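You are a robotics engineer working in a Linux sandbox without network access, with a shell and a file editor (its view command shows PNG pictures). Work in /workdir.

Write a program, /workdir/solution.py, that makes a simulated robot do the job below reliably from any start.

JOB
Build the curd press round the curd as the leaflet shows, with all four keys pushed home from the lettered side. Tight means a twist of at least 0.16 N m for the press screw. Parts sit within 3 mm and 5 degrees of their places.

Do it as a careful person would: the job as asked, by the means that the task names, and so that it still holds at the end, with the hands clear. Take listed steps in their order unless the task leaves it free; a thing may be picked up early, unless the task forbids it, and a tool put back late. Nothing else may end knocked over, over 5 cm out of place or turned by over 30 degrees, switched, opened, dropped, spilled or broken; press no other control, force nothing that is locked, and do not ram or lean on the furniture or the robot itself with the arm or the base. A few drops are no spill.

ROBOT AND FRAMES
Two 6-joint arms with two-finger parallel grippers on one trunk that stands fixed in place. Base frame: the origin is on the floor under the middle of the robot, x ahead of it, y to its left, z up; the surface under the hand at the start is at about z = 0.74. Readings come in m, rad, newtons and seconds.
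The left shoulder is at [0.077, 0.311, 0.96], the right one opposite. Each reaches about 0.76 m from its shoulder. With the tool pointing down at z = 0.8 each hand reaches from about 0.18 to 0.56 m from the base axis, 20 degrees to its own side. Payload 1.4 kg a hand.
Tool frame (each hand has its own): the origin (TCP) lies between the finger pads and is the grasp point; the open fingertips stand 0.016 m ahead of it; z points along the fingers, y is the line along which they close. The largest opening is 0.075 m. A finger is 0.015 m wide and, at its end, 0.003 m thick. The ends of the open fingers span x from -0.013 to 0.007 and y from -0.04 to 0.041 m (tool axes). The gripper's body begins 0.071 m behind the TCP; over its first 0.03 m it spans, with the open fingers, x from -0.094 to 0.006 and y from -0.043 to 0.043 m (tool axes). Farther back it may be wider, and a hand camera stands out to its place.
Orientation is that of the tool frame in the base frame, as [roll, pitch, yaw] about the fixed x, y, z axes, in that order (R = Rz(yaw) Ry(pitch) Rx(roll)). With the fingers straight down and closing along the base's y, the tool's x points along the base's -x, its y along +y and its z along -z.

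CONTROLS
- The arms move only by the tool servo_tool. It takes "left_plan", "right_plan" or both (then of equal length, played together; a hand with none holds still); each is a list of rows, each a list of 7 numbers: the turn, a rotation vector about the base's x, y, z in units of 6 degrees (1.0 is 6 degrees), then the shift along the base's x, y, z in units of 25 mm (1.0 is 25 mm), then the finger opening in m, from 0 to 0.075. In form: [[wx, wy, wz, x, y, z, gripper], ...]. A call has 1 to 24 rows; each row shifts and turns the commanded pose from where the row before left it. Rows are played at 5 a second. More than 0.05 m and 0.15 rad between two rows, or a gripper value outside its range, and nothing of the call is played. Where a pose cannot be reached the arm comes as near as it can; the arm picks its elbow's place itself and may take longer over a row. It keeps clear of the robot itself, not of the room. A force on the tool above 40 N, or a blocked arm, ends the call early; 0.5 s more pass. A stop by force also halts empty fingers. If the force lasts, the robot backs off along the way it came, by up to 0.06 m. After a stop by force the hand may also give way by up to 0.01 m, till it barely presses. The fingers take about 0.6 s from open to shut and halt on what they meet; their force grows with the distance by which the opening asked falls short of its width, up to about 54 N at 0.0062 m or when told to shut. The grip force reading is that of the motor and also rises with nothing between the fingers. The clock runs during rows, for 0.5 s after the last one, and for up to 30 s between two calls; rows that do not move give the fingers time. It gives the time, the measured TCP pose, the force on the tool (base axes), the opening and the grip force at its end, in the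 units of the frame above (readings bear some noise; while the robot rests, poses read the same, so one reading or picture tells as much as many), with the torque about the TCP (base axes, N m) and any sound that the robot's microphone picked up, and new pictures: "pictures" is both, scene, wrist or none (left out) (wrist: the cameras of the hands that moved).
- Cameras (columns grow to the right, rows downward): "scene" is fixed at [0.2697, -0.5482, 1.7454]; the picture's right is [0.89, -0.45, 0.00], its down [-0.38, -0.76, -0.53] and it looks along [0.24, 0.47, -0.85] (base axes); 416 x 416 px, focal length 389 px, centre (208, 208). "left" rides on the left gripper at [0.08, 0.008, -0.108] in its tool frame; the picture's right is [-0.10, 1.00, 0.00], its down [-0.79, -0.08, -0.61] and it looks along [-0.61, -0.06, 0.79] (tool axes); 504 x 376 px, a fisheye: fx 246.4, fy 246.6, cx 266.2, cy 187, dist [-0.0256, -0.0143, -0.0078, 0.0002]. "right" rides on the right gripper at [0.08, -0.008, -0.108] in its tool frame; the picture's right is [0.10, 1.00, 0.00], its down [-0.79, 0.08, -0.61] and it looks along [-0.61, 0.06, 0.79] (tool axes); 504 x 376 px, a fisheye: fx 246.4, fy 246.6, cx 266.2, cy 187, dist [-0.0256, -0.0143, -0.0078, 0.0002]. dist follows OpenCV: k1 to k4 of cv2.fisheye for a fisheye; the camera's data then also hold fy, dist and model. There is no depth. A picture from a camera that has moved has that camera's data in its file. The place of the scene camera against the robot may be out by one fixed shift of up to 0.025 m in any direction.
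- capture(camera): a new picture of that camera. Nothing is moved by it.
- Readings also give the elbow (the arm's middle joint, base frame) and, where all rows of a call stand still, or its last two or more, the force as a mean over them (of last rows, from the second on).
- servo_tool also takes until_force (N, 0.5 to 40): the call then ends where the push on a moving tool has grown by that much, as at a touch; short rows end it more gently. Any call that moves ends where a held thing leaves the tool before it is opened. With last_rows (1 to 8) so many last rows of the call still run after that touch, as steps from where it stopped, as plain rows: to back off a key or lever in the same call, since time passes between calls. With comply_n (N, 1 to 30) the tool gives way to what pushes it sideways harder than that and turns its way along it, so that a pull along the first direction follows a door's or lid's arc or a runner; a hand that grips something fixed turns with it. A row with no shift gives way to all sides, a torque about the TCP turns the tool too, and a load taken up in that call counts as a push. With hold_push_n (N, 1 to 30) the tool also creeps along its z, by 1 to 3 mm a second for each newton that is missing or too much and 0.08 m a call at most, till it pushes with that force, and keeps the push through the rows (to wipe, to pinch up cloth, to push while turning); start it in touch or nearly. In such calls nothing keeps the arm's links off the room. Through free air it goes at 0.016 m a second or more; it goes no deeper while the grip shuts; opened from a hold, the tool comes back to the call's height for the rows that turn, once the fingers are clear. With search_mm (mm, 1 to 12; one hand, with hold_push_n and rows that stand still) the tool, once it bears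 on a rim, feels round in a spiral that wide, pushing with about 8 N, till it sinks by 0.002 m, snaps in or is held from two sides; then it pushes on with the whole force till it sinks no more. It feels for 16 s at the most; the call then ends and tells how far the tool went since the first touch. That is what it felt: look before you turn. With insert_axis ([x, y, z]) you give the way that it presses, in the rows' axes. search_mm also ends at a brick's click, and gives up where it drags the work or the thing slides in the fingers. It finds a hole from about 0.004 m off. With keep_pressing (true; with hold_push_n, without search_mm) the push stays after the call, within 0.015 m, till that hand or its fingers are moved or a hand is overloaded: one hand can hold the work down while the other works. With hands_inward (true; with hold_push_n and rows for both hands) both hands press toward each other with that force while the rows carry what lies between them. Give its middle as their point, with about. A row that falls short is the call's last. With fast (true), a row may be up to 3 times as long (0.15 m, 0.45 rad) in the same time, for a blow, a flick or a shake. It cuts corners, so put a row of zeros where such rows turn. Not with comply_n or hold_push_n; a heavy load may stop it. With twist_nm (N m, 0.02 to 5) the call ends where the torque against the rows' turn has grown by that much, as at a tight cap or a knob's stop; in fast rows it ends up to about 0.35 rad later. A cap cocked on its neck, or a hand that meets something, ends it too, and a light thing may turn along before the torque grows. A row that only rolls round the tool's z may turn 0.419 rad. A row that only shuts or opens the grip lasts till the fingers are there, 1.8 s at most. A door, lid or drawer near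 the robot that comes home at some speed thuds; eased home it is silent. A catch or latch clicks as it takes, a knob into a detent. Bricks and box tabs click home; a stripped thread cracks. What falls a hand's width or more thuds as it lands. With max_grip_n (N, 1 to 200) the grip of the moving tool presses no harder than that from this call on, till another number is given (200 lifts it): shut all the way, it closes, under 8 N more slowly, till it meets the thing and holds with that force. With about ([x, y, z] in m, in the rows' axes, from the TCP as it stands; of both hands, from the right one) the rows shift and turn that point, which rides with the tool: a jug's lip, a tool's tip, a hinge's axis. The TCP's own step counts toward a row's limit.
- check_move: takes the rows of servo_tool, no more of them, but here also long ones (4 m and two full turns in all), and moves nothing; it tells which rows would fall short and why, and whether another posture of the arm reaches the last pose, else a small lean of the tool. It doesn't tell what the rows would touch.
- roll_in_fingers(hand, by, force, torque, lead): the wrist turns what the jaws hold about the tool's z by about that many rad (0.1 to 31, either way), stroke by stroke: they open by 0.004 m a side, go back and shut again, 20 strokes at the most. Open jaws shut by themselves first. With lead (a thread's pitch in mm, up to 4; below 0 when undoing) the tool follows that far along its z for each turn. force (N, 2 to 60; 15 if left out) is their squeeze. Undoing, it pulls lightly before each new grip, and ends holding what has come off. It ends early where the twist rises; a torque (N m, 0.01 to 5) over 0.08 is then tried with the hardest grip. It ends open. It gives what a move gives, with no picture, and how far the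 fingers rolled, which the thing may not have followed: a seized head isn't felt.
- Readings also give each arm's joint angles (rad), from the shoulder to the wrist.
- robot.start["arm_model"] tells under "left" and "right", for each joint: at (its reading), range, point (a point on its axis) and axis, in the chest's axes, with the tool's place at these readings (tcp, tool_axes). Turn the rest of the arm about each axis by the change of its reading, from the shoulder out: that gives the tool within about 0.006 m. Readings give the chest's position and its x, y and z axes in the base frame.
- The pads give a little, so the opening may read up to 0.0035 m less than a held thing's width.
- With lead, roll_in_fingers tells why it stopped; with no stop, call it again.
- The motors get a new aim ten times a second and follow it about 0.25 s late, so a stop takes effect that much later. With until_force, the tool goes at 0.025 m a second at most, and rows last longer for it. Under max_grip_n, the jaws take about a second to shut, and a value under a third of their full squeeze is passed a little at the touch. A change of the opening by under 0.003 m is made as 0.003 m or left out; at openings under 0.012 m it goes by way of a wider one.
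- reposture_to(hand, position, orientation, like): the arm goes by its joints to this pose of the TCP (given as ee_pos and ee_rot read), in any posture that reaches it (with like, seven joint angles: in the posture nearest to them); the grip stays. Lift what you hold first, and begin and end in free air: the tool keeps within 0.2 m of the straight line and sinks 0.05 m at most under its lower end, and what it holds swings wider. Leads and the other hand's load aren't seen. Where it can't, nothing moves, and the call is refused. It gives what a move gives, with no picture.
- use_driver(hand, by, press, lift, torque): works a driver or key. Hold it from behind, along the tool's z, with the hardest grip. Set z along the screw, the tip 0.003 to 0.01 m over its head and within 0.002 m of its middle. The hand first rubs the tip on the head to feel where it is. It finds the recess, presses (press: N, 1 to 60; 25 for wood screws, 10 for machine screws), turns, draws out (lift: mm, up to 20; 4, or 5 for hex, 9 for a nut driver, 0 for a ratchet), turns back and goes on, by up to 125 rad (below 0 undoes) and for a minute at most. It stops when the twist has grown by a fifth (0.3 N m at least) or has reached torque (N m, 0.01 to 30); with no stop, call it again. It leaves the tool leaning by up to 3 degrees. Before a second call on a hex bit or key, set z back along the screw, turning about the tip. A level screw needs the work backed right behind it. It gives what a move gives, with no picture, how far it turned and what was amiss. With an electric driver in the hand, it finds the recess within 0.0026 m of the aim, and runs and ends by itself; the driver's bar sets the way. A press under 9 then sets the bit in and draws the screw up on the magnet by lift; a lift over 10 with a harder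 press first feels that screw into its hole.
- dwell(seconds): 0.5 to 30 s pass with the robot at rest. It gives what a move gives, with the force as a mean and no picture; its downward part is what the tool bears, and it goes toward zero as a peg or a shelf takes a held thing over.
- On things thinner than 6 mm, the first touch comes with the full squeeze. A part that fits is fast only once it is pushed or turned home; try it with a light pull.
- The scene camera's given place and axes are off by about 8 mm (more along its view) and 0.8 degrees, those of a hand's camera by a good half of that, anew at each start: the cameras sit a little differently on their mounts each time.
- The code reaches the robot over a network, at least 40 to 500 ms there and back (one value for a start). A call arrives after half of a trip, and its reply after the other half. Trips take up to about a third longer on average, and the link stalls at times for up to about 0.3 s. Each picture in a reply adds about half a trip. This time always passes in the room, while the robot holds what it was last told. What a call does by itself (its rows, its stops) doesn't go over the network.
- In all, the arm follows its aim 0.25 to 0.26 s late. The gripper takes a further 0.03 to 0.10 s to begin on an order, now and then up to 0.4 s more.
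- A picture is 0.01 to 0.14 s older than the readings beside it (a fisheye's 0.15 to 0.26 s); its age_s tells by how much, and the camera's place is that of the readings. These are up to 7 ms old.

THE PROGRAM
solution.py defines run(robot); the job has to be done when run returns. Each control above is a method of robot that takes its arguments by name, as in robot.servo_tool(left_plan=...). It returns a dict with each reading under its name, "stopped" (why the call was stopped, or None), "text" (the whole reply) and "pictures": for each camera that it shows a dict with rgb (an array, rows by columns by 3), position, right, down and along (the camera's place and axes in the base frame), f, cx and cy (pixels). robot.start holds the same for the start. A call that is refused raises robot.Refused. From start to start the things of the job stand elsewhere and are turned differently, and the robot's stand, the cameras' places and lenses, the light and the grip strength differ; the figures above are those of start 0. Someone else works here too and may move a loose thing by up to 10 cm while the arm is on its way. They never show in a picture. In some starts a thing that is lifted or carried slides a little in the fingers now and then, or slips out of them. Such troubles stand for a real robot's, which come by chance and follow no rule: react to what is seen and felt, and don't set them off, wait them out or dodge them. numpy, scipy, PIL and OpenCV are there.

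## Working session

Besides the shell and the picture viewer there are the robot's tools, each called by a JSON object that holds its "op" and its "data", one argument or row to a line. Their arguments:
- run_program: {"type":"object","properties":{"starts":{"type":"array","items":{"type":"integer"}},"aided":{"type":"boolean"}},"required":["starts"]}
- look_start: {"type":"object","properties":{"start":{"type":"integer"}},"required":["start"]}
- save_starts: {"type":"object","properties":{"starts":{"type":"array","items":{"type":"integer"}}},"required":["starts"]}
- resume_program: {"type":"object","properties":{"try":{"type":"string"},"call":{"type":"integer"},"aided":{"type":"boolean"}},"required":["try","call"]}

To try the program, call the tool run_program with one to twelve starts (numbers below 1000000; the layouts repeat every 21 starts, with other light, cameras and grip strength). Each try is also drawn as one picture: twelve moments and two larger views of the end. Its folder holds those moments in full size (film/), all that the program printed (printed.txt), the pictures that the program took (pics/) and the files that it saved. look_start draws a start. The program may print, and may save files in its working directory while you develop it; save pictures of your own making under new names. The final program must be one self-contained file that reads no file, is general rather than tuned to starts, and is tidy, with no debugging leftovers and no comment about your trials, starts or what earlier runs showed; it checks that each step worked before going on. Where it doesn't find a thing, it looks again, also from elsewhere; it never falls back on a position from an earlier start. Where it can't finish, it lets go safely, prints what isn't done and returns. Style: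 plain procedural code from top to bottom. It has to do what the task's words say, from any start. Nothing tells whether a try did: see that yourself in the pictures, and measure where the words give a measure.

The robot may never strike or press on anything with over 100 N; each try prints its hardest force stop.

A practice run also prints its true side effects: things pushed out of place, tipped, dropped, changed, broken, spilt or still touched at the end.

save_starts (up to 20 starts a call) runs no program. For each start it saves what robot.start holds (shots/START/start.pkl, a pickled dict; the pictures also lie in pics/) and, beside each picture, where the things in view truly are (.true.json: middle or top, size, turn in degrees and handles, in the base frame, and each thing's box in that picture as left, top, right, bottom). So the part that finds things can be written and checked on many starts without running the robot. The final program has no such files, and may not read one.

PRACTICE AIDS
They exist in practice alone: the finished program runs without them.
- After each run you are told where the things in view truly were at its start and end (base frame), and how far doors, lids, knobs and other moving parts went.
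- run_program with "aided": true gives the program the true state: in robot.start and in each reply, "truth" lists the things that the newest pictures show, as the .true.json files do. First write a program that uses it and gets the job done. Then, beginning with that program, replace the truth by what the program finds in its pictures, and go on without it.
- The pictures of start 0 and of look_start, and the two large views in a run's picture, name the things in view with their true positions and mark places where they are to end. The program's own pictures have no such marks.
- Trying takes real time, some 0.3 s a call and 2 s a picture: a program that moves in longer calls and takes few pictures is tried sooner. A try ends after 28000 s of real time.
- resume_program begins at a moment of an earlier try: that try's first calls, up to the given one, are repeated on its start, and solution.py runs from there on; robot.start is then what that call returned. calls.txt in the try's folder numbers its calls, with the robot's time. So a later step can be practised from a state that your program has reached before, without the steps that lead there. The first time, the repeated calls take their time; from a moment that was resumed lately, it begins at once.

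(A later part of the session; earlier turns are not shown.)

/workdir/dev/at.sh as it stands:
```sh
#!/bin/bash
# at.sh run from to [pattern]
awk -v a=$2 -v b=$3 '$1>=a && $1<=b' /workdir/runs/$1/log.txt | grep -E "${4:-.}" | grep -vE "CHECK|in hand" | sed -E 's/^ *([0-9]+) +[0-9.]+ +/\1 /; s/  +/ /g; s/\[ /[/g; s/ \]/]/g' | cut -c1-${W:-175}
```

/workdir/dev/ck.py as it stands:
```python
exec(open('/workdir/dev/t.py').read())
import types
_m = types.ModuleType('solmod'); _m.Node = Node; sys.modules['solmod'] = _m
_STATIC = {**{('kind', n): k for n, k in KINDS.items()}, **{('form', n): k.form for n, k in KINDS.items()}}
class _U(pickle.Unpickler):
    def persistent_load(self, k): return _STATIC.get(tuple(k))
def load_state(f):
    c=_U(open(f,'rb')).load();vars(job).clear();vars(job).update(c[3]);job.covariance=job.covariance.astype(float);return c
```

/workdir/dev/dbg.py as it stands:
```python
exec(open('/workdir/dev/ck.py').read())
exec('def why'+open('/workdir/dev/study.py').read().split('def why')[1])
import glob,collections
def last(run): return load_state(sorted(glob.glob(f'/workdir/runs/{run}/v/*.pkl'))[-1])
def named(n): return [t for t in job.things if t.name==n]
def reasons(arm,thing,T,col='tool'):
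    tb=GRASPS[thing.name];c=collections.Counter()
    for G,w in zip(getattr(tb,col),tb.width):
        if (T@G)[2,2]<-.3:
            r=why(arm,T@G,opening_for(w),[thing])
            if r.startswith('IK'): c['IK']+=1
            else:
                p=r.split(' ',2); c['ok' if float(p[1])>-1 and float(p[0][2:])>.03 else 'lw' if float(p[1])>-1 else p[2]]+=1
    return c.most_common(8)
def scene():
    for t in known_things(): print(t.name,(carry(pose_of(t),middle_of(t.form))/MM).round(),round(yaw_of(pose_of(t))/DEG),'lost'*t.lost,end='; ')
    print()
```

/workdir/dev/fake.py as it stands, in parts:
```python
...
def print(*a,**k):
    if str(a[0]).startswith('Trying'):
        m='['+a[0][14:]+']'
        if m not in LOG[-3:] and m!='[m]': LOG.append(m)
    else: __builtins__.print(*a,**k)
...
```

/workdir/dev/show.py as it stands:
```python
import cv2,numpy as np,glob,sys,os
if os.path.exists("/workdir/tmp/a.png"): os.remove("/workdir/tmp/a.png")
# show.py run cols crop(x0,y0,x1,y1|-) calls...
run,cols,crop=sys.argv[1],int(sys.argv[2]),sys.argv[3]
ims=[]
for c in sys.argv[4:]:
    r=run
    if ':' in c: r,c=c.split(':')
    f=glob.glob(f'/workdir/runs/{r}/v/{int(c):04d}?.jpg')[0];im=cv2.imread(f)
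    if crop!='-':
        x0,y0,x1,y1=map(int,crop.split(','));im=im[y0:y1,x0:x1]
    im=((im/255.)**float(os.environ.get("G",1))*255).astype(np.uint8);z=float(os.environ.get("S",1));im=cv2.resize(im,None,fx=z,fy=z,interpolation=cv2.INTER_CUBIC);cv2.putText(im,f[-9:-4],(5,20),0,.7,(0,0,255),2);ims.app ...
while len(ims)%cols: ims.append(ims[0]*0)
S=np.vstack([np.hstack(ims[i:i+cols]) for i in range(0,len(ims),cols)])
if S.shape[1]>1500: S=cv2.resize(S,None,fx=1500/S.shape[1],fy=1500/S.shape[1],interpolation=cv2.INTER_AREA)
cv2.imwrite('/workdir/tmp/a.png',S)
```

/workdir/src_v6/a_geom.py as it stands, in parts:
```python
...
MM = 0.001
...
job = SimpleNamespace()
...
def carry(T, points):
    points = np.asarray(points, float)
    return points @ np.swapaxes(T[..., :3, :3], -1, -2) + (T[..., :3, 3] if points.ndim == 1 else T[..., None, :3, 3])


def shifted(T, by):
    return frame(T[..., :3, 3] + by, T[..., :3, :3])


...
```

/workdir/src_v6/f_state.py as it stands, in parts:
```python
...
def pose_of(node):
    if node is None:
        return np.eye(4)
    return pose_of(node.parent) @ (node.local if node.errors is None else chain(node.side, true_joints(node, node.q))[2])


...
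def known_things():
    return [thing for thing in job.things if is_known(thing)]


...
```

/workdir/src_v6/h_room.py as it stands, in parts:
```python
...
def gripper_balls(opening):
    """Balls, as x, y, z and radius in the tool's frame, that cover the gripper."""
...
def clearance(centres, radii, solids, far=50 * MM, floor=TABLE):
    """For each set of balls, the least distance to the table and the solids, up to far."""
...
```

```bash
cd /workdir && W=180 dev/at.sh 026_start27 649 713 | head -75; python3 dev/show.py 026_start27 3 - 632 634 636 638 640 650
```

```text
649 move r at [564. -243. 902.] len 263 err [0.5 -0.1 1.2] w 75.0
650 look r base! 0.69/17/1 d0.0,0.0 T d[-120. 8. -15.] tilt 133 yaw -112.0
651 move r at [396. -159. 991.] len 206 err [-0.5 0.1 0.7] w 75.0
652 look r base 0.79/514/1 d0.5,0.0 T?
652 find screw False 0.37 False
653 move r at [466. -390. 980.] len 243 err [0.3 1.1 -0.1] w 75.0
654 look r base 0.80/149/1 d0.6,0.1 T d[-120. 8. -15.] tilt 133 yaw -112.0
654 find screw False 0.39 False
655 move r at [380. -369. 999.] len 94 err [0.6 -0.9 -0.2] w 75.0
656 look r base 0.75/274/0 d0.3,0.0 T?
656 find screw False 0.48 False
657 move r at [307. -330. 974.] len 86 err [-0.5 0.8 1.1] w 75.0
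658 look r base 0.83/364/1 d0.2,0.0 T?
658 find screw True 0.45 [379. -236. 766.]
658 plan screw right -1.14 staging pt [0. 4. 55.] lean 17 skew 0 seat [440. -200. 752.]
659 move r at [345. -222. 806.] len 202 err [0.1 1.5 -0.4] w 70.0
660 look r screw 0.55/348/4 d1.0,1.6 T?
661 move r at [353. -227. 780.] len 27 err [-0.3 -0.5 -0.5] w 70.0
662 look r screw 0.55/479/2 d0.8,0.2 T d[-10. -8. 1.] tilt 133 yaw -112.0
663 move r at [357. -229. 762.] len 18 err [-0.7 -0.8 -0.5] w 70.0
664 fingers r 0.0 -> 55.4 F 56.9 moved [0. 0.1 -0.1]
665 move r at [357. -229. 787.] len 25 err [-0.1 0.1 -0.7] w 55.4
666 fingers r 0.0 -> 55.4 F 57.4 moved [0.2 0.1 0.1]
667 look r screw 0.66/348/1 d0.9,0.4 T d[-9. -9. 1.] tilt 133 yaw -111.0
667 plan screw right -1.28 staging pt [-0.02 3.04 56.15] lean 18 skew 0 seat [366. -175. 752.]
668 move r at [338. -132. 784.] len 100 err [-0.6 -1.1 0.2] w 55.4
669 look r screw 0.63/349/2 d0.7,0.8 T [-36.6 -146.3 -10.3] est [-33.2 -148.6 -12.] tilt 92 yaw -135.0
670 move r at [339. -130. 774.] len 12 err [0.5 0.5 0.7] w 55.4
671 set_toe 2 foot [-1.7 0.2 1.] rot [-0.3 0.3 -0.1] toe [-1.7 0.2 1.] F [0. 0. 0.]
672 rest_in 2 foot [-0.9 0.6 -0.] rot [-0.1 0. 0.3] toe [-0.9 0.6 -0.] F [0. 0. -1.5]
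673 fingers r 65.0 -> 65.5 F 0.1 moved [0.3 -0.2 -0.2]
674 move r at [349. -144. 804.] len 45 err [1.2 1.1 -0.2] w 65.5
675 look r screw 0.70/419/4 d3.9,1.5 T?
675 fits True foot [-0. -0.4 -2.7] rot [4.2 -4.5 -0.4] [] -> foot [-0. -0.4 -2.7] rot [4.2 -4.5 -0.4]
675 plan screw right -0.75 direct pt [0. 4. 55.] lean 8 skew 0 seat [421. -15. 888.]
677 move r at [329. -129. 809.] len 26 err [0.6 -0.9 0.5] w 70.4
678 look r screw 0.49/397/3 d1.4,3.0 T?
679 move r at [331. -130. 781.] len 27 err [-0.6 -0.8 -0.7] w 70.4
680 look r screw 0.49/452/1 d0.5,0.1 T?
681 move r at [336. -126. 775.] len 18 err [2.1 3. 11.4] w 70.0
682 move r at [337. -124. 774.] len 12 err [2.7 5.7 10.3] w 69.7
683 move r at [326. -135. 794.] len 35 err [-3.2 -6.1 -13.7] w 70.4
683 PRINT Trying again: the fingers do not get round the screw
684 move r at [300. -160. 880.] len 83 err [6.9 -7.8 11.1] w 75.0
685 look r base! 0.22/484/2 d0.0,0.0 T [-11.3 -112.7 -32.3] est [-35.9 -147.3 -35.] tilt 90 yaw -114.0
686 move r at [392. -144. 995.] len 160 err [-6.2 0.5 -11.8] w 75.0
687 look r left t 0.87/116/3 d1.9,0.2 | base! 0.22/632/4 d0.0,0.0 T [-11.3 -112.7 -32.3] est [-35.9 -147.3 -34.9] tilt 90 yaw -114.0
687 find screw False 0.49 False
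688 move r at [284. -324. 972.] len 210 err [-3.7 2.1 -5.8] w 75.0
689 look r base! 0.33/443/8 d0.0,0.0 T?
689 find screw False 0.48 False
690 move r at [368. -377. 991.] len 102 err [1.3 0.1 -1.7] w 75.0
691 look r base! 0.24/492/9 d0.0,0.0 T?
691 find screw False 0.5 False
692 move r at [503. -388. 971.] len 137 err [-0.3 -0.5 -1.1] w 75.0
693 look r base! 0.05/97/0 d0.0,0.0 T [-11.3 -112.7 -32.3] est [-35.9 -147.3 -34.9] tilt 90 yaw -114.0
693 find screw True 0.49 [348. -148. 752.]
693 plan screw left -1.14 direct pt [0. 4. 55.] lean 31 skew 0 seat [420. -16. 888.]
695 move l at [318. -116. 811.] len 561 err [2.2 -7.4 7.6] w 69.8
696 look l screw 0.51/279/5 d4.4,1.7 T?
697 move l at [322. -122. 781.] len 33 err [-3.4 -2.5 1.8] w 69.8
698 look l screw 0.54/306/4 d1.1,0.5 T?
699 move l at [327. -136. 772.] len 22 err [-3.9 -9.8 8.1] w 69.8
700 move l at [328. -137. 771.] len 13 err [-3. -10.4 6.4] w 69.7
701 move l at [314. -115. 793.] len 45 err [-1.2 -6.7 -9.9] w 69.8
701 PRINT Trying again: the fingers do not get round the screw
702 move l at [417. 156. 1072.] len 603 err [126.7 -294. 72.4] w 70.0
702 PRINT Trying again: the left arm is held up
703 move r at [407. -180. 881.] len 314 err [42. -46.1 30.2] w 73.6
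703 PRINT Trying again: the right arm is held up
704 move r at [348. -210. 838.] len 68 err [-16.1 15.1 -14.6] w 75.0
704 PRINT Trying again: the right arm is held up
705 move r at [352. -148. 840.] len 79 err [-13.2 -14.2 -10.5] w 74.5
705 PRINT Trying again: the right arm is held up
706 move r at [357. -216. 845.] len 85 err [-2. 16.6 -2.7] w 75.0
```

View /workdir/tmp/a.png

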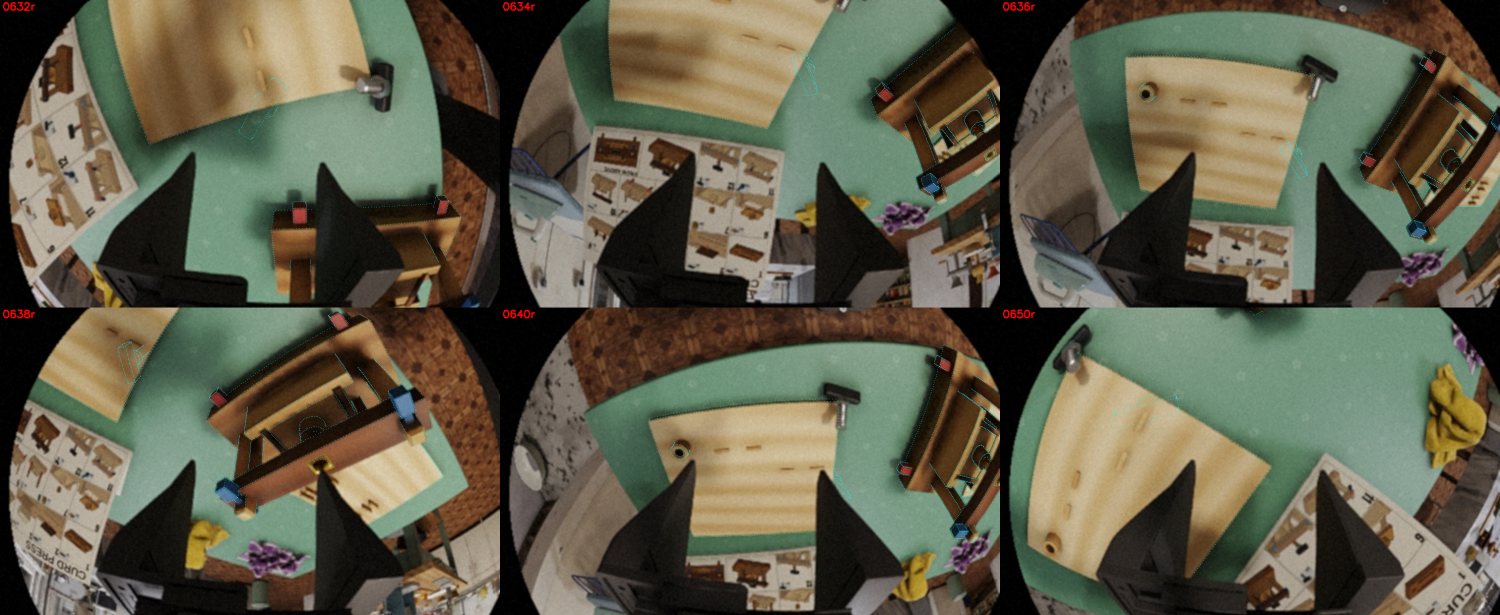

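```bash
cd /workdir && python3 dev/show.py 026_start27 3 - 669 675 678 680 685 687; python3 - <<'E'
exec(open('/workdir/dev/dbg.py').read())
load_state('/workdir/runs/026_start27/v/0680.pkl')
scene()
arm=job.arms[1];screw=named('screw')[0]
T=pose_of(arm);print(T.round(3))
for back in (0,9,18):
    U=shifted(T,-back*MM*Z)
    balls=gripper_balls(0.070)
    c=carry(U,balls[:,:3])
    res=[]
    for t in known_things():
        if t is screw: continue
        d=np.array([clearance(c[i:i+1],balls[i,3],[(t.form,pose_of(t))],floor=0) for i in range(len(c))])
        if d.min()<0.02: res.append((t.name,(d.min()/MM).round(1),(balls[d.argmin()]/MM).round()))
    print(back,res)
E
```

```text
left tray [476. 246. 745.] 2 ; right tray [ 505. -390.  745.] -5 ; base [421. -16. 765.] -15 ; side board [411. -52. 810.] -15 ; side board [430.  21. 810.] 165 ; end board [469. -29. 816.] -15 ; end board [373.  -3. 817.] -16 ; curd [421. -16. 814.] -15 ; plate [421. -16. 787.] -15 ; follower [421. -16. 850.] -15 ; pad [422. -17. 867.] 165 ; long key [315. -20. 767.] -15 ; long key [510. -73. 767.] -15 ; short key [321.   1. 912.] -15 ; short key [514. -51. 912.] -15 ; upright [517. -42. 842.] 166 ; upright [324.  10. 842.] 166 ; holder [ 410. -481.  760.] -5 ; beam [421. -16. 896.] 165 ; screw [ 348. -149.  750.] -149 ; 
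[[ 0.499 -0.849  0.175  0.331]
 [-0.862 -0.507  0.002 -0.13 ]
 [ 0.087 -0.152 -0.985  0.781]
 [ 0.     0.     0.     1.   ]]
0 [('side board', np.float32(6.4), array([-58., -46., -50.,  12.]))]
9 [('base', np.float32(16.7), array([-33., -40., -22.,   5.])), ('side board', np.float32(6.4), array([-58., -46., -50.,  12.]))]
18 [('base', np.float32(9.8), array([-46., -43., -36.,   8.])), ('side board', np.float32(6.4), array([-58., -46., -50.,  12.]))]
```

View /workdir/tmp/a.png

```text
The path /workdir/tmp/a.png does not exist. Please provide a valid path.
```

```bash
cd /workdir && cat dev/show.py | head -30; python3 dev/show.py 026_start27 3 - 669 675 678 680 685 687; ls -la tmp/a.png
```

```text
import cv2,numpy as np,glob,sys,os
if os.path.exists("/workdir/tmp/a.png"): os.remove("/workdir/tmp/a.png")
# show.py run cols crop(x0,y0,x1,y1|-) calls...
run,cols,crop=sys.argv[1],int(sys.argv[2]),sys.argv[3]
ims=[]
for c in sys.argv[4:]:
    r=run
    if ':' in c: r,c=c.split(':')
    f=glob.glob(f'/workdir/runs/{r}/v/{int(c):04d}?.jpg')[0];im=cv2.imread(f)
    if crop!='-':
        x0,y0,x1,y1=map(int,crop.split(','));im=im[y0:y1,x0:x1]
    im=((im/255.)**float(os.environ.get("G",1))*255).astype(np.uint8);z=float(os.environ.get("S",1));im=cv2.resize(im,None,fx=z,fy=z,interpolation=cv2.INTER_CUBIC);cv2.putText(im,f[-9:-4],(5,20),0,.7,(0,0,255),2);ims.append(im)
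while len(ims)%cols: ims.append(ims[0]*0)
S=np.vstack([np.hstack(ims[i:i+cols]) for i in range(0,len(ims),cols)])
if S.shape[1]>1500: S=cv2.resize(S,None,fx=1500/S.shape[1],fy=1500/S.shape[1],interpolation=cv2.INTER_AREA)
cv2.imwrite('/workdir/tmp/a.png',S)
-rw-r--r-- 1 agent agent 1446421 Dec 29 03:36 tmp/a.png
```

View /workdir/tmp/a.png

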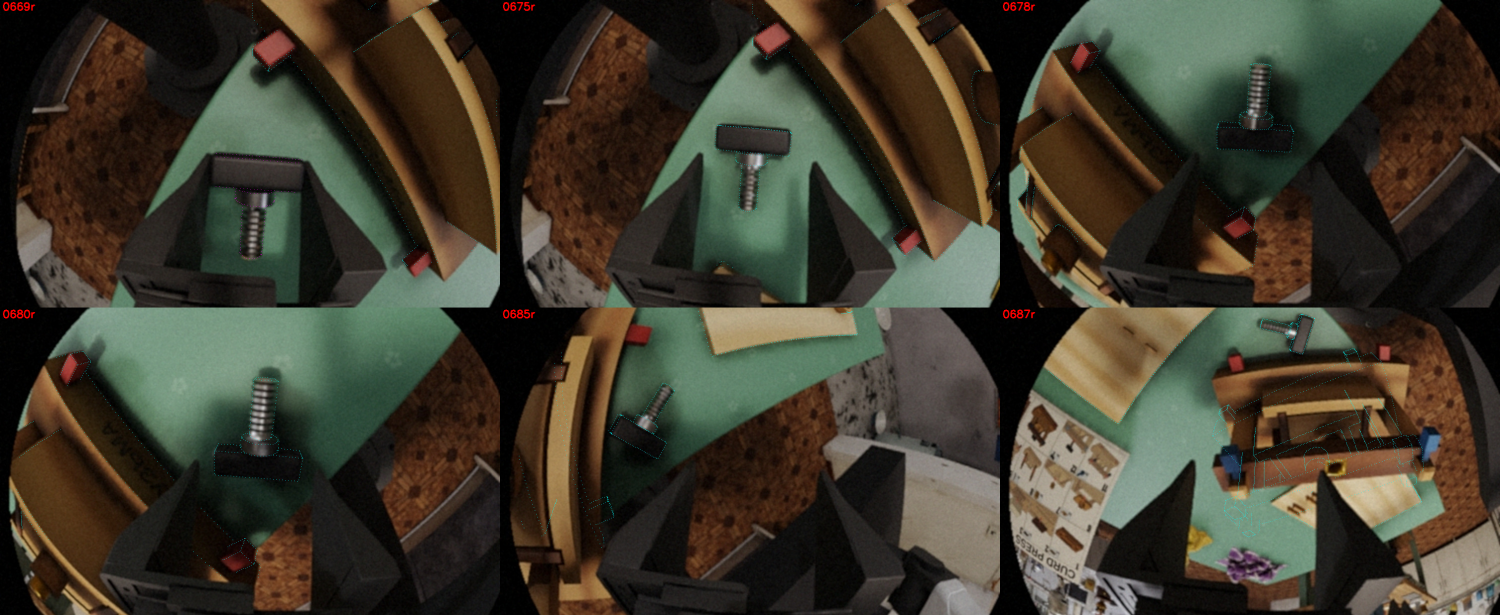

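```bash
cd /workdir && W=170 dev/at.sh 026_start35 84 200 | grep -vE "fingers l (6|7)" | head -110
```

```text
84 move l at [431. -0. 828.] len 420 err [0.4 1.4 1.6] w 56.1
85 move r at [400. -195. 841.] len 323 err [-0.3 -2.3 2.9] w 74.9
86 look l base 0.84/1251/2 d1.0,0.1 | plate 0.77/799/1 d0.1,0.2 T [4.1 -0.1 27.5] est [4.7 0.4 26.7] tilt 5 yaw 180.0
87 look r base 0.82/1101/2 d0.8,0.2 | plate 0.65/281/3 d0.9,0.1 T [4.1 -0.1 27.5] est [4.3 0.6 27.2] tilt 5 yaw 180.0
88 move l at [432. -2. 819.] len 13 err [1.5 -0.3 2.7] w 56.1
89 look l base 0.85/1323/2 d0.5,0.1 | plate 0.74/798/0 d0.1,0.2 T [3.7 -2.2 17.5] est [4.1 -1.7 17.] tilt 6 yaw 180.0
90 look r base 0.78/1090/1 d0.1,0.1 | plate 0.65/285/2 d0.3,0.2 T [3.7 -2.2 17.5] est [4. -1.7 17.] tilt 6 yaw 180.0
91 set_toe 2 foot [3.3 -3.2 3.9] rot [-4.1 -2.6 0.2] toe [3.3 -3.5 -0.1] F [0. -0. -0.8]
92 enter 2 foot [-0.6 0.1 3.8] rot [-3.6 -3. -0.1] toe [-0.5 0.1 -0.3] F [-1.2 1.2 -1.]
93 enter 2 foot [-0.8 0.8 -0.4] rot [0. -0. 0.1] F [0. -0. -1.5]
94 rest_in 2 foot [-1. 0.4 -0.8] rot [0.2 0.1 0.1] F [0. 0. -1.]
95 look l base 0.84/1292/1 d1.1,0.1 | plate 0.77/690/0 d0.2,0.2 T [-1. -0.3 3.5] est [-0.2 -0.1 2.3] tilt 0 yaw 180.0
96 look r base 0.78/1033/1 d0.4,0.0 | plate 0.63/190/0 d0.3,0.1 T [-1. -0.3 3.5] est [-0.1 -0. 2.2] tilt 0 yaw 180.0
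96 is_in True foot [-0.1 -0. -0.3] rot [0.2 0.1 -0.]
98 move l at [422. 1. 842.] len 45 err [-1.2 -0.1 -5.3] w 66.0
99 look l base 0.83/1314/0 d0.4,0.1 | plate 0.75/675/1 d0.9,1.0 T [-1. -0.3 2.5] est [-0.6 0.1 2.8] tilt 0 yaw 180.0
100 look r base 0.81/1060/1 d0.3,0.1 | plate 0.65/326/2 d0.7,0.6 T [-1. -0.3 2.5] est [-0.3 0. 2.3] tilt 0 yaw 180.0
100 fits True foot [-0.3 0. -0.2] rot [0.2 0.6 -0.1] [] -> foot [-0.3 0. -0.2] rot [0.2 0.6 -0.1]
100 ===== 3 curd
100 plan curd left -0.0 direct pt [0. 0. 20.] lean 7 skew 0 seat [430. -0. 793.]
101 move l at [358. 452. 829.] len 456 err [1.7 -0.2 2.5] w 63.0
102 look l curd 0.71/320/3 d1.2,1.4 T d[3. 1. -2.] tilt 0 yaw -87.0
103 move l at [356. 454. 800.] len 30 err [-1.7 -0.6 1.1] w 63.0
104 look l curd 0.73/297/1 d0.2,0.2 T d[3. 1. -1.] tilt 0 yaw -87.0
105 move l at [357. 457. 782.] len 20 err [-0.9 -0.1 0.6] w 63.0
106 fingers l 0.0 -> 48.8 F 2.9 moved [0.4 0.2 -0.6]
107 move l at [359. 459. 808.] len 25 err [1.4 2.2 1.2] w 43.9
108 move l at [359. 458. 808.] len 3 err [1.1 1.6 1.6] w 43.9
109 move l at [358. 457. 808.] len 3 err [0.4 0.2 1.8] w 43.9
110 move l at [357. 456. 808.] len 2 err [-0.4 -0.8 1.5] w 43.9
110 plan curd left -0.0 direct pt [0.08 0. 20.03] lean 7 skew 0 seat [430. -0. 793.]
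111 move l at [428. -0. 849.] len 463 err [-0.9 -0.4 5.7] w 40.9
112 move r at [394. -122. 824.] len 72 err [-0.4 2.3 -0.2] w 74.9
113 look l base 0.88/854/2 d0.8,0.1 T [2.4 -1.5 28.5] est [1.3 -1.3 53.7] tilt 0 yaw 180.0
114 look r base 0.78/1168/0 d0.3,0.1 T [2.4 -1.5 28.5] est [1.3 -1.4 53.7] tilt 0 yaw 180.0
115 move l at [431. -2. 849.] len 16 err [2. -1.5 16.] w 37.0
116 look l base 0.89/897/4 d0.9,0.1 T [2.4 -1.5 28.5] est [1.7 -1.3 53.5] tilt 0 yaw 180.0
117 look r base 0.77/1168/1 d0.1,0.1 | plate! 0.44/298/1 d0.0,0.0 T [2.4 -1.5 28.5] est [1.7 -1.3 53.5] tilt 0 yaw 180.0
118 move l at [430. -1. 848.] len 16 err [1. -1.2 14.4] w 37.3
119 look l base 0.88/900/1 d0.4,0.1 T [2.4 -1.5 28.5] est [1.5 -1.3 52.8] tilt 0 yaw 180.0
120 look r base 0.77/1174/1 d0.1,0.0 | plate! 0.43/296/1 d0.0,0.0 T [2.4 -1.5 28.5] est [1.5 -1.3 52.8] tilt 0 yaw 180.0
121 move l at [430. -1. 848.] len 15 err [1.3 -1.2 14.4] w 37.3
122 look l base 0.88/900/1 d0.5,0.1 T [2.4 -1.5 28.5] est [1.6 -1.3 52.7] tilt 0 yaw 180.0
123 look r base 0.77/1170/0 d0.0,0.0 | plate! 0.43/296/1 d0.0,0.0 T [2.4 -1.5 28.5] est [1.6 -1.3 52.7] tilt 0 yaw 180.0
124 set_toe 2 foot [4.7 -4.5 1.2] rot [-1.1 -0.9 0.2] toe [4.7 -4.5 1.2] F [0. 0. 0.]
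125 rest_in 2 foot [6.9 -6.2 -11.3] rot [-0.8 -1.1 0.2] toe [6.9 -6.2 -11.3] F [0. 0. -2.6]
126 insert 2 foot [5.5 -6.9 -12.] rot [-0.7 -0.3 0.1] toe [5.5 -6.9 -12.] F [0. 0. 0.]
127 move l at [430. -3. 808.] len 24 err [1. -3.1 -25.3] w 38.9
127 PRINT Trying again: the left arm is held up
127 plan curd left -0.0 direct pt [0.08 0. 20.03] lean 5 skew 0 seat [430. -0. 793.]
128 move r at [292. -450. 999.] len 388 err [2.2 -0. -1.3] w 74.9
129 move l at [424. 3. 816.] len 35 err [-4.3 3.4 -27.6] w 38.9
129 PRINT Trying again: the left arm is held up
129 plan curd left -0.0 direct pt [0.08 0. 20.03] lean 4 skew 0 seat [430. -0. 793.]
130 move l at [426. 1. 828.] len 28 err [-2.4 1.6 -15.6] w 38.9
132 move r at [337. -90. 802.] len 413 err [0.2 -1.1 -1.9] w 74.9
133 look l base 0.81/1127/5 d1.4,0.2 T [-5.4 0.5 47.5] est [-1.5 0.7 34.5] tilt 0 yaw 180.0
134 look r base 0.78/1155/1 d0.5,0.1 T [-5.4 0.5 47.5] est [-1.5 0.7 34.5] tilt 0 yaw 180.0
135 move l at [429. 1. 828.] len 4 err [-0.1 0.4 -5.3] w 38.9
136 look l base 0.81/1041/2 d0.4,0.1 T [-4.2 -0.2 45.5] est [-0.3 0.3 33.] tilt 0 yaw 180.0
137 look r base 0.79/1151/1 d0.2,0.0 T [-4.2 -0.2 45.5] est [-0.3 0.3 33.] tilt 0 yaw 180.0
138 move l at [430. -0. 833.] len 5 err [1.3 -0.5 -0.3] w 38.9
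139 look l base 0.86/945/1 d0.6,0.1 T [-2.9 -1. 49.5] est [1. -0.3 37.3] tilt 0 yaw 180.0
140 look r base 0.77/1147/1 d0.1,0.0 T [-2.9 -1. 49.5] est [1. -0.3 37.3] tilt 0 yaw 180.0
141 set_toe 2 foot [0.6 -0.1 1.] rot [0. -0.1 0.] toe [0.6 -0.1 1.] F [0. 0. 0.]
142 rest_in 2 foot [-4.1 3.7 -11.7] rot [1. 1.2 0.1] toe [-4.1 3.7 -11.7] F [0. 0. -2.6]
143 insert 2 foot [-5.2 5.4 6.2] rot [1.5 1.5 0.3] toe [-5.2 5.4 6.2] F [0. 0. 0.]
144 move l at [429. 2. 831.] len 7 err [-0.2 1.8 -2.6] w 38.9
145 look l base 0.83/1027/1 d0.3,0.0 T [-4.7 1.7 47.5] est [-0.5 1.7 35.4] tilt 1 yaw 180.0
146 look r base 0.79/1142/0 d0.1,0.0 T [-4.7 1.7 47.5] est [-0.5 1.7 35.4] tilt 1 yaw 180.0
147 set_toe 2 foot [1.1 -0.5 4.1] rot [0. -0.1 -0.] toe [1.1 -0.5 4.1] F [0. 0. 0.]
148 push 1 foot [0.6 -0.4 2.5] rot [0. -0.1 -0.] toe [0.6 -0.4 2.5] F [0. 0. 0.]
149 push 7 foot [-2.1 0.1 -4.] rot [0.3 0.3 0.1] toe [-2.1 0.1 -4.] F [-0. 0. -1.5]
150 rest_in 2 foot [-4.9 1.8 -11.5] rot [0.8 1.1 0.1] toe [-4.9 1.8 -11.5] F [0. 0. -2.6]
151 insert 2 foot [-5.8 1.5 9.] rot [1.1 1.4 0.2] toe [-5.8 1.5 9.] F [0. 0. 0.]
152 move r at [454. -123. 942.] len 189 err [-0.7 1.6 0.1] w 74.9
153 move l at [428. -0. 831.] len 5 err [-1.2 -1.2 -1.9] w 38.9
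154 look l base 0.83/1046/1 d0.4,0.0 T [-5.1 -0.5 48.5] est [-1.1 -0.4 36.] tilt 1 yaw 180.0
155 look r base 0.84/1091/1 d0.3,0.1 T [-5.1 -0.5 48.5] est [-1.1 -0.4 36.] tilt 1 yaw 180.0
156 set_toe 2 foot [1.6 -0.4 3.8] rot [-0.1 -0.4 0.1] toe [1.6 -0.4 3.8] F [0. 0. 0.]
157 push 1 foot [1.5 -0.2 3.6] rot [-0.1 -0.4 0.2] toe [1.5 -0.2 3.6] F [0. 0. 0.]
158 push 7 foot [-1.5 1.8 -3.8] rot [0.2 0.1 -0.1] toe [-1.5 1.8 -3.8] F [-0. 0. -1.5]
159 rest_in 2 foot [-2.9 3.1 -7.6] rot [0.7 0.8 -0.1] toe [-2.9 3.1 -7.6] F [0. 0. -2.6]
160 insert 2 foot [-2.9 3.8 8.1] rot [1. 1. -0.1] toe [-2.9 3.8 8.1] F [0. 0. 0.]
161 move l at [428. -1. 834.] len 5 err [0.7 -0.3 0.7] w 38.9
162 look l base 0.86/943/2 d0.7,0.0 T [-3.9 -1.2 51.5] est [0.2 -0.7 38.8] tilt 1 yaw 180.0
163 look r base 0.84/1093/1 d0.2,0.1 T [-3.9 -1.2 51.5] est [0.2 -0.7 38.7] tilt 1 yaw 180.0
164 set_toe 2 foot [-0.5 -1.6 2.2] rot [0.1 -0.2 -0.] toe [-0.5 -1.6 2.2] F [0. 0. 0.]
165 push 1 foot [-2.2 -1.3 -1.3] rot [0.2 -0. -0.] toe [-2.2 -1.3 -1.3] F [0. 0. 0.]
166 rest_in 2 foot [-5. 0.1 -10.2] rot [0.6 0.8 -0.1] toe [-5. 0.1 -10.2] F [0. 0. -2.6]
167 insert 2 foot [-5.9 -0.2 6.2] rot [0.6 1. -0.] toe [-5.9 -0.2 6.2] F [0. 0. 0.]
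168 move l at [430. -1. 833.] len 8 err [-0.1 -1.1 -0.7] w 38.9
169 look l base 0.87/949/2 d0.6,0.0 T [-1.7 -1.7 49.5] est [2.1 -1.4 37.3] tilt 1 yaw 180.0
170 look r base 0.80/1164/0 d0.2,0.0 T [-1.7 -1.7 49.5] est [2.1 -1.4 37.3] tilt 1 yaw 180.0
171 set_toe 2 foot [1.8 -0.6 1.1] rot [-0.1 -0.1 -0.1] toe [1.8 -0.6 1.1] F [0. 0. 0.]
172 rest_in 2 foot [-1.6 3. -10.1] rot [0.7 0.7 -0.1] toe [-1.6 3. -10.1] F [0. 0. -2.6]
174 move l at [426. 4. 859.] len 45 err [-0.4 1.2 -4.4] w 62.7
175 look l base 0.87/1177/2 d0.8,0.1 | curd 0.50/283/14 d7.3,1.6 T [-5.2 3.7 28.5] est [-0. 7.3 23.4] tilt 0 yaw 180.0
176 look r base 0.83/1146/1 d0.2,0.0 | plate! 0.45/171/1 d0.0,0.0 | curd 0.53/157/23 d10.1,2.8 T [-5.2 3.7 28.5] est [-7.3 13.8 26.] tilt 0 yaw 180.0
176 fits False foot [-7.7 12.9 -2.] rot [-2.4 1.2 2.3] [0.36 0.28] -> foot [-7.7 12.9 -2.] rot [-2.4 1.2 2.3]
176 EXAMINE
177 move l at [510. -4. 890.] len 90 err [-2.2 1.9 2.5] w 74.9
178 move r at [420. -92. 810.] len 140 err [0.2 1.2 0.2] w 74.9
179 look l base 0.76/904/2 d0.4,0.2 | curd 0.65/439/15 d3.6,3.3 T [-5.2 3.7 28.5] est [-4.7 12.3 28.] tilt 0 yaw 180.0
180 look r base 0.85/1055/1 d0.4,0.2 | curd! 0.38/325/12 d0.0,0.0 T [-5.2 3.7 28.5] est [-4.7 12.3 28.] tilt 0 yaw 180.0
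180 fits False foot [-4.7 10.8 0.] rot [-4.4 0. -0.1] [0.28 0.55] -> foot [-4.7 10.8 0.] rot [-4.4 0. -0.1]
180 PRINT Trying again: the curd has not stayed in its place
180 plan curd left -0.0 direct pt [0. 0. 20.] lean 7 skew 0 seat [430. -0. 793.]
181 move r at [289. -449. 998.] len 425 err [-1. 1.3 -2.1] w 74.9
182 move l at [424. 17. 869.] len 90 err [-0.3 -1.7 1.2] w 61.7
```

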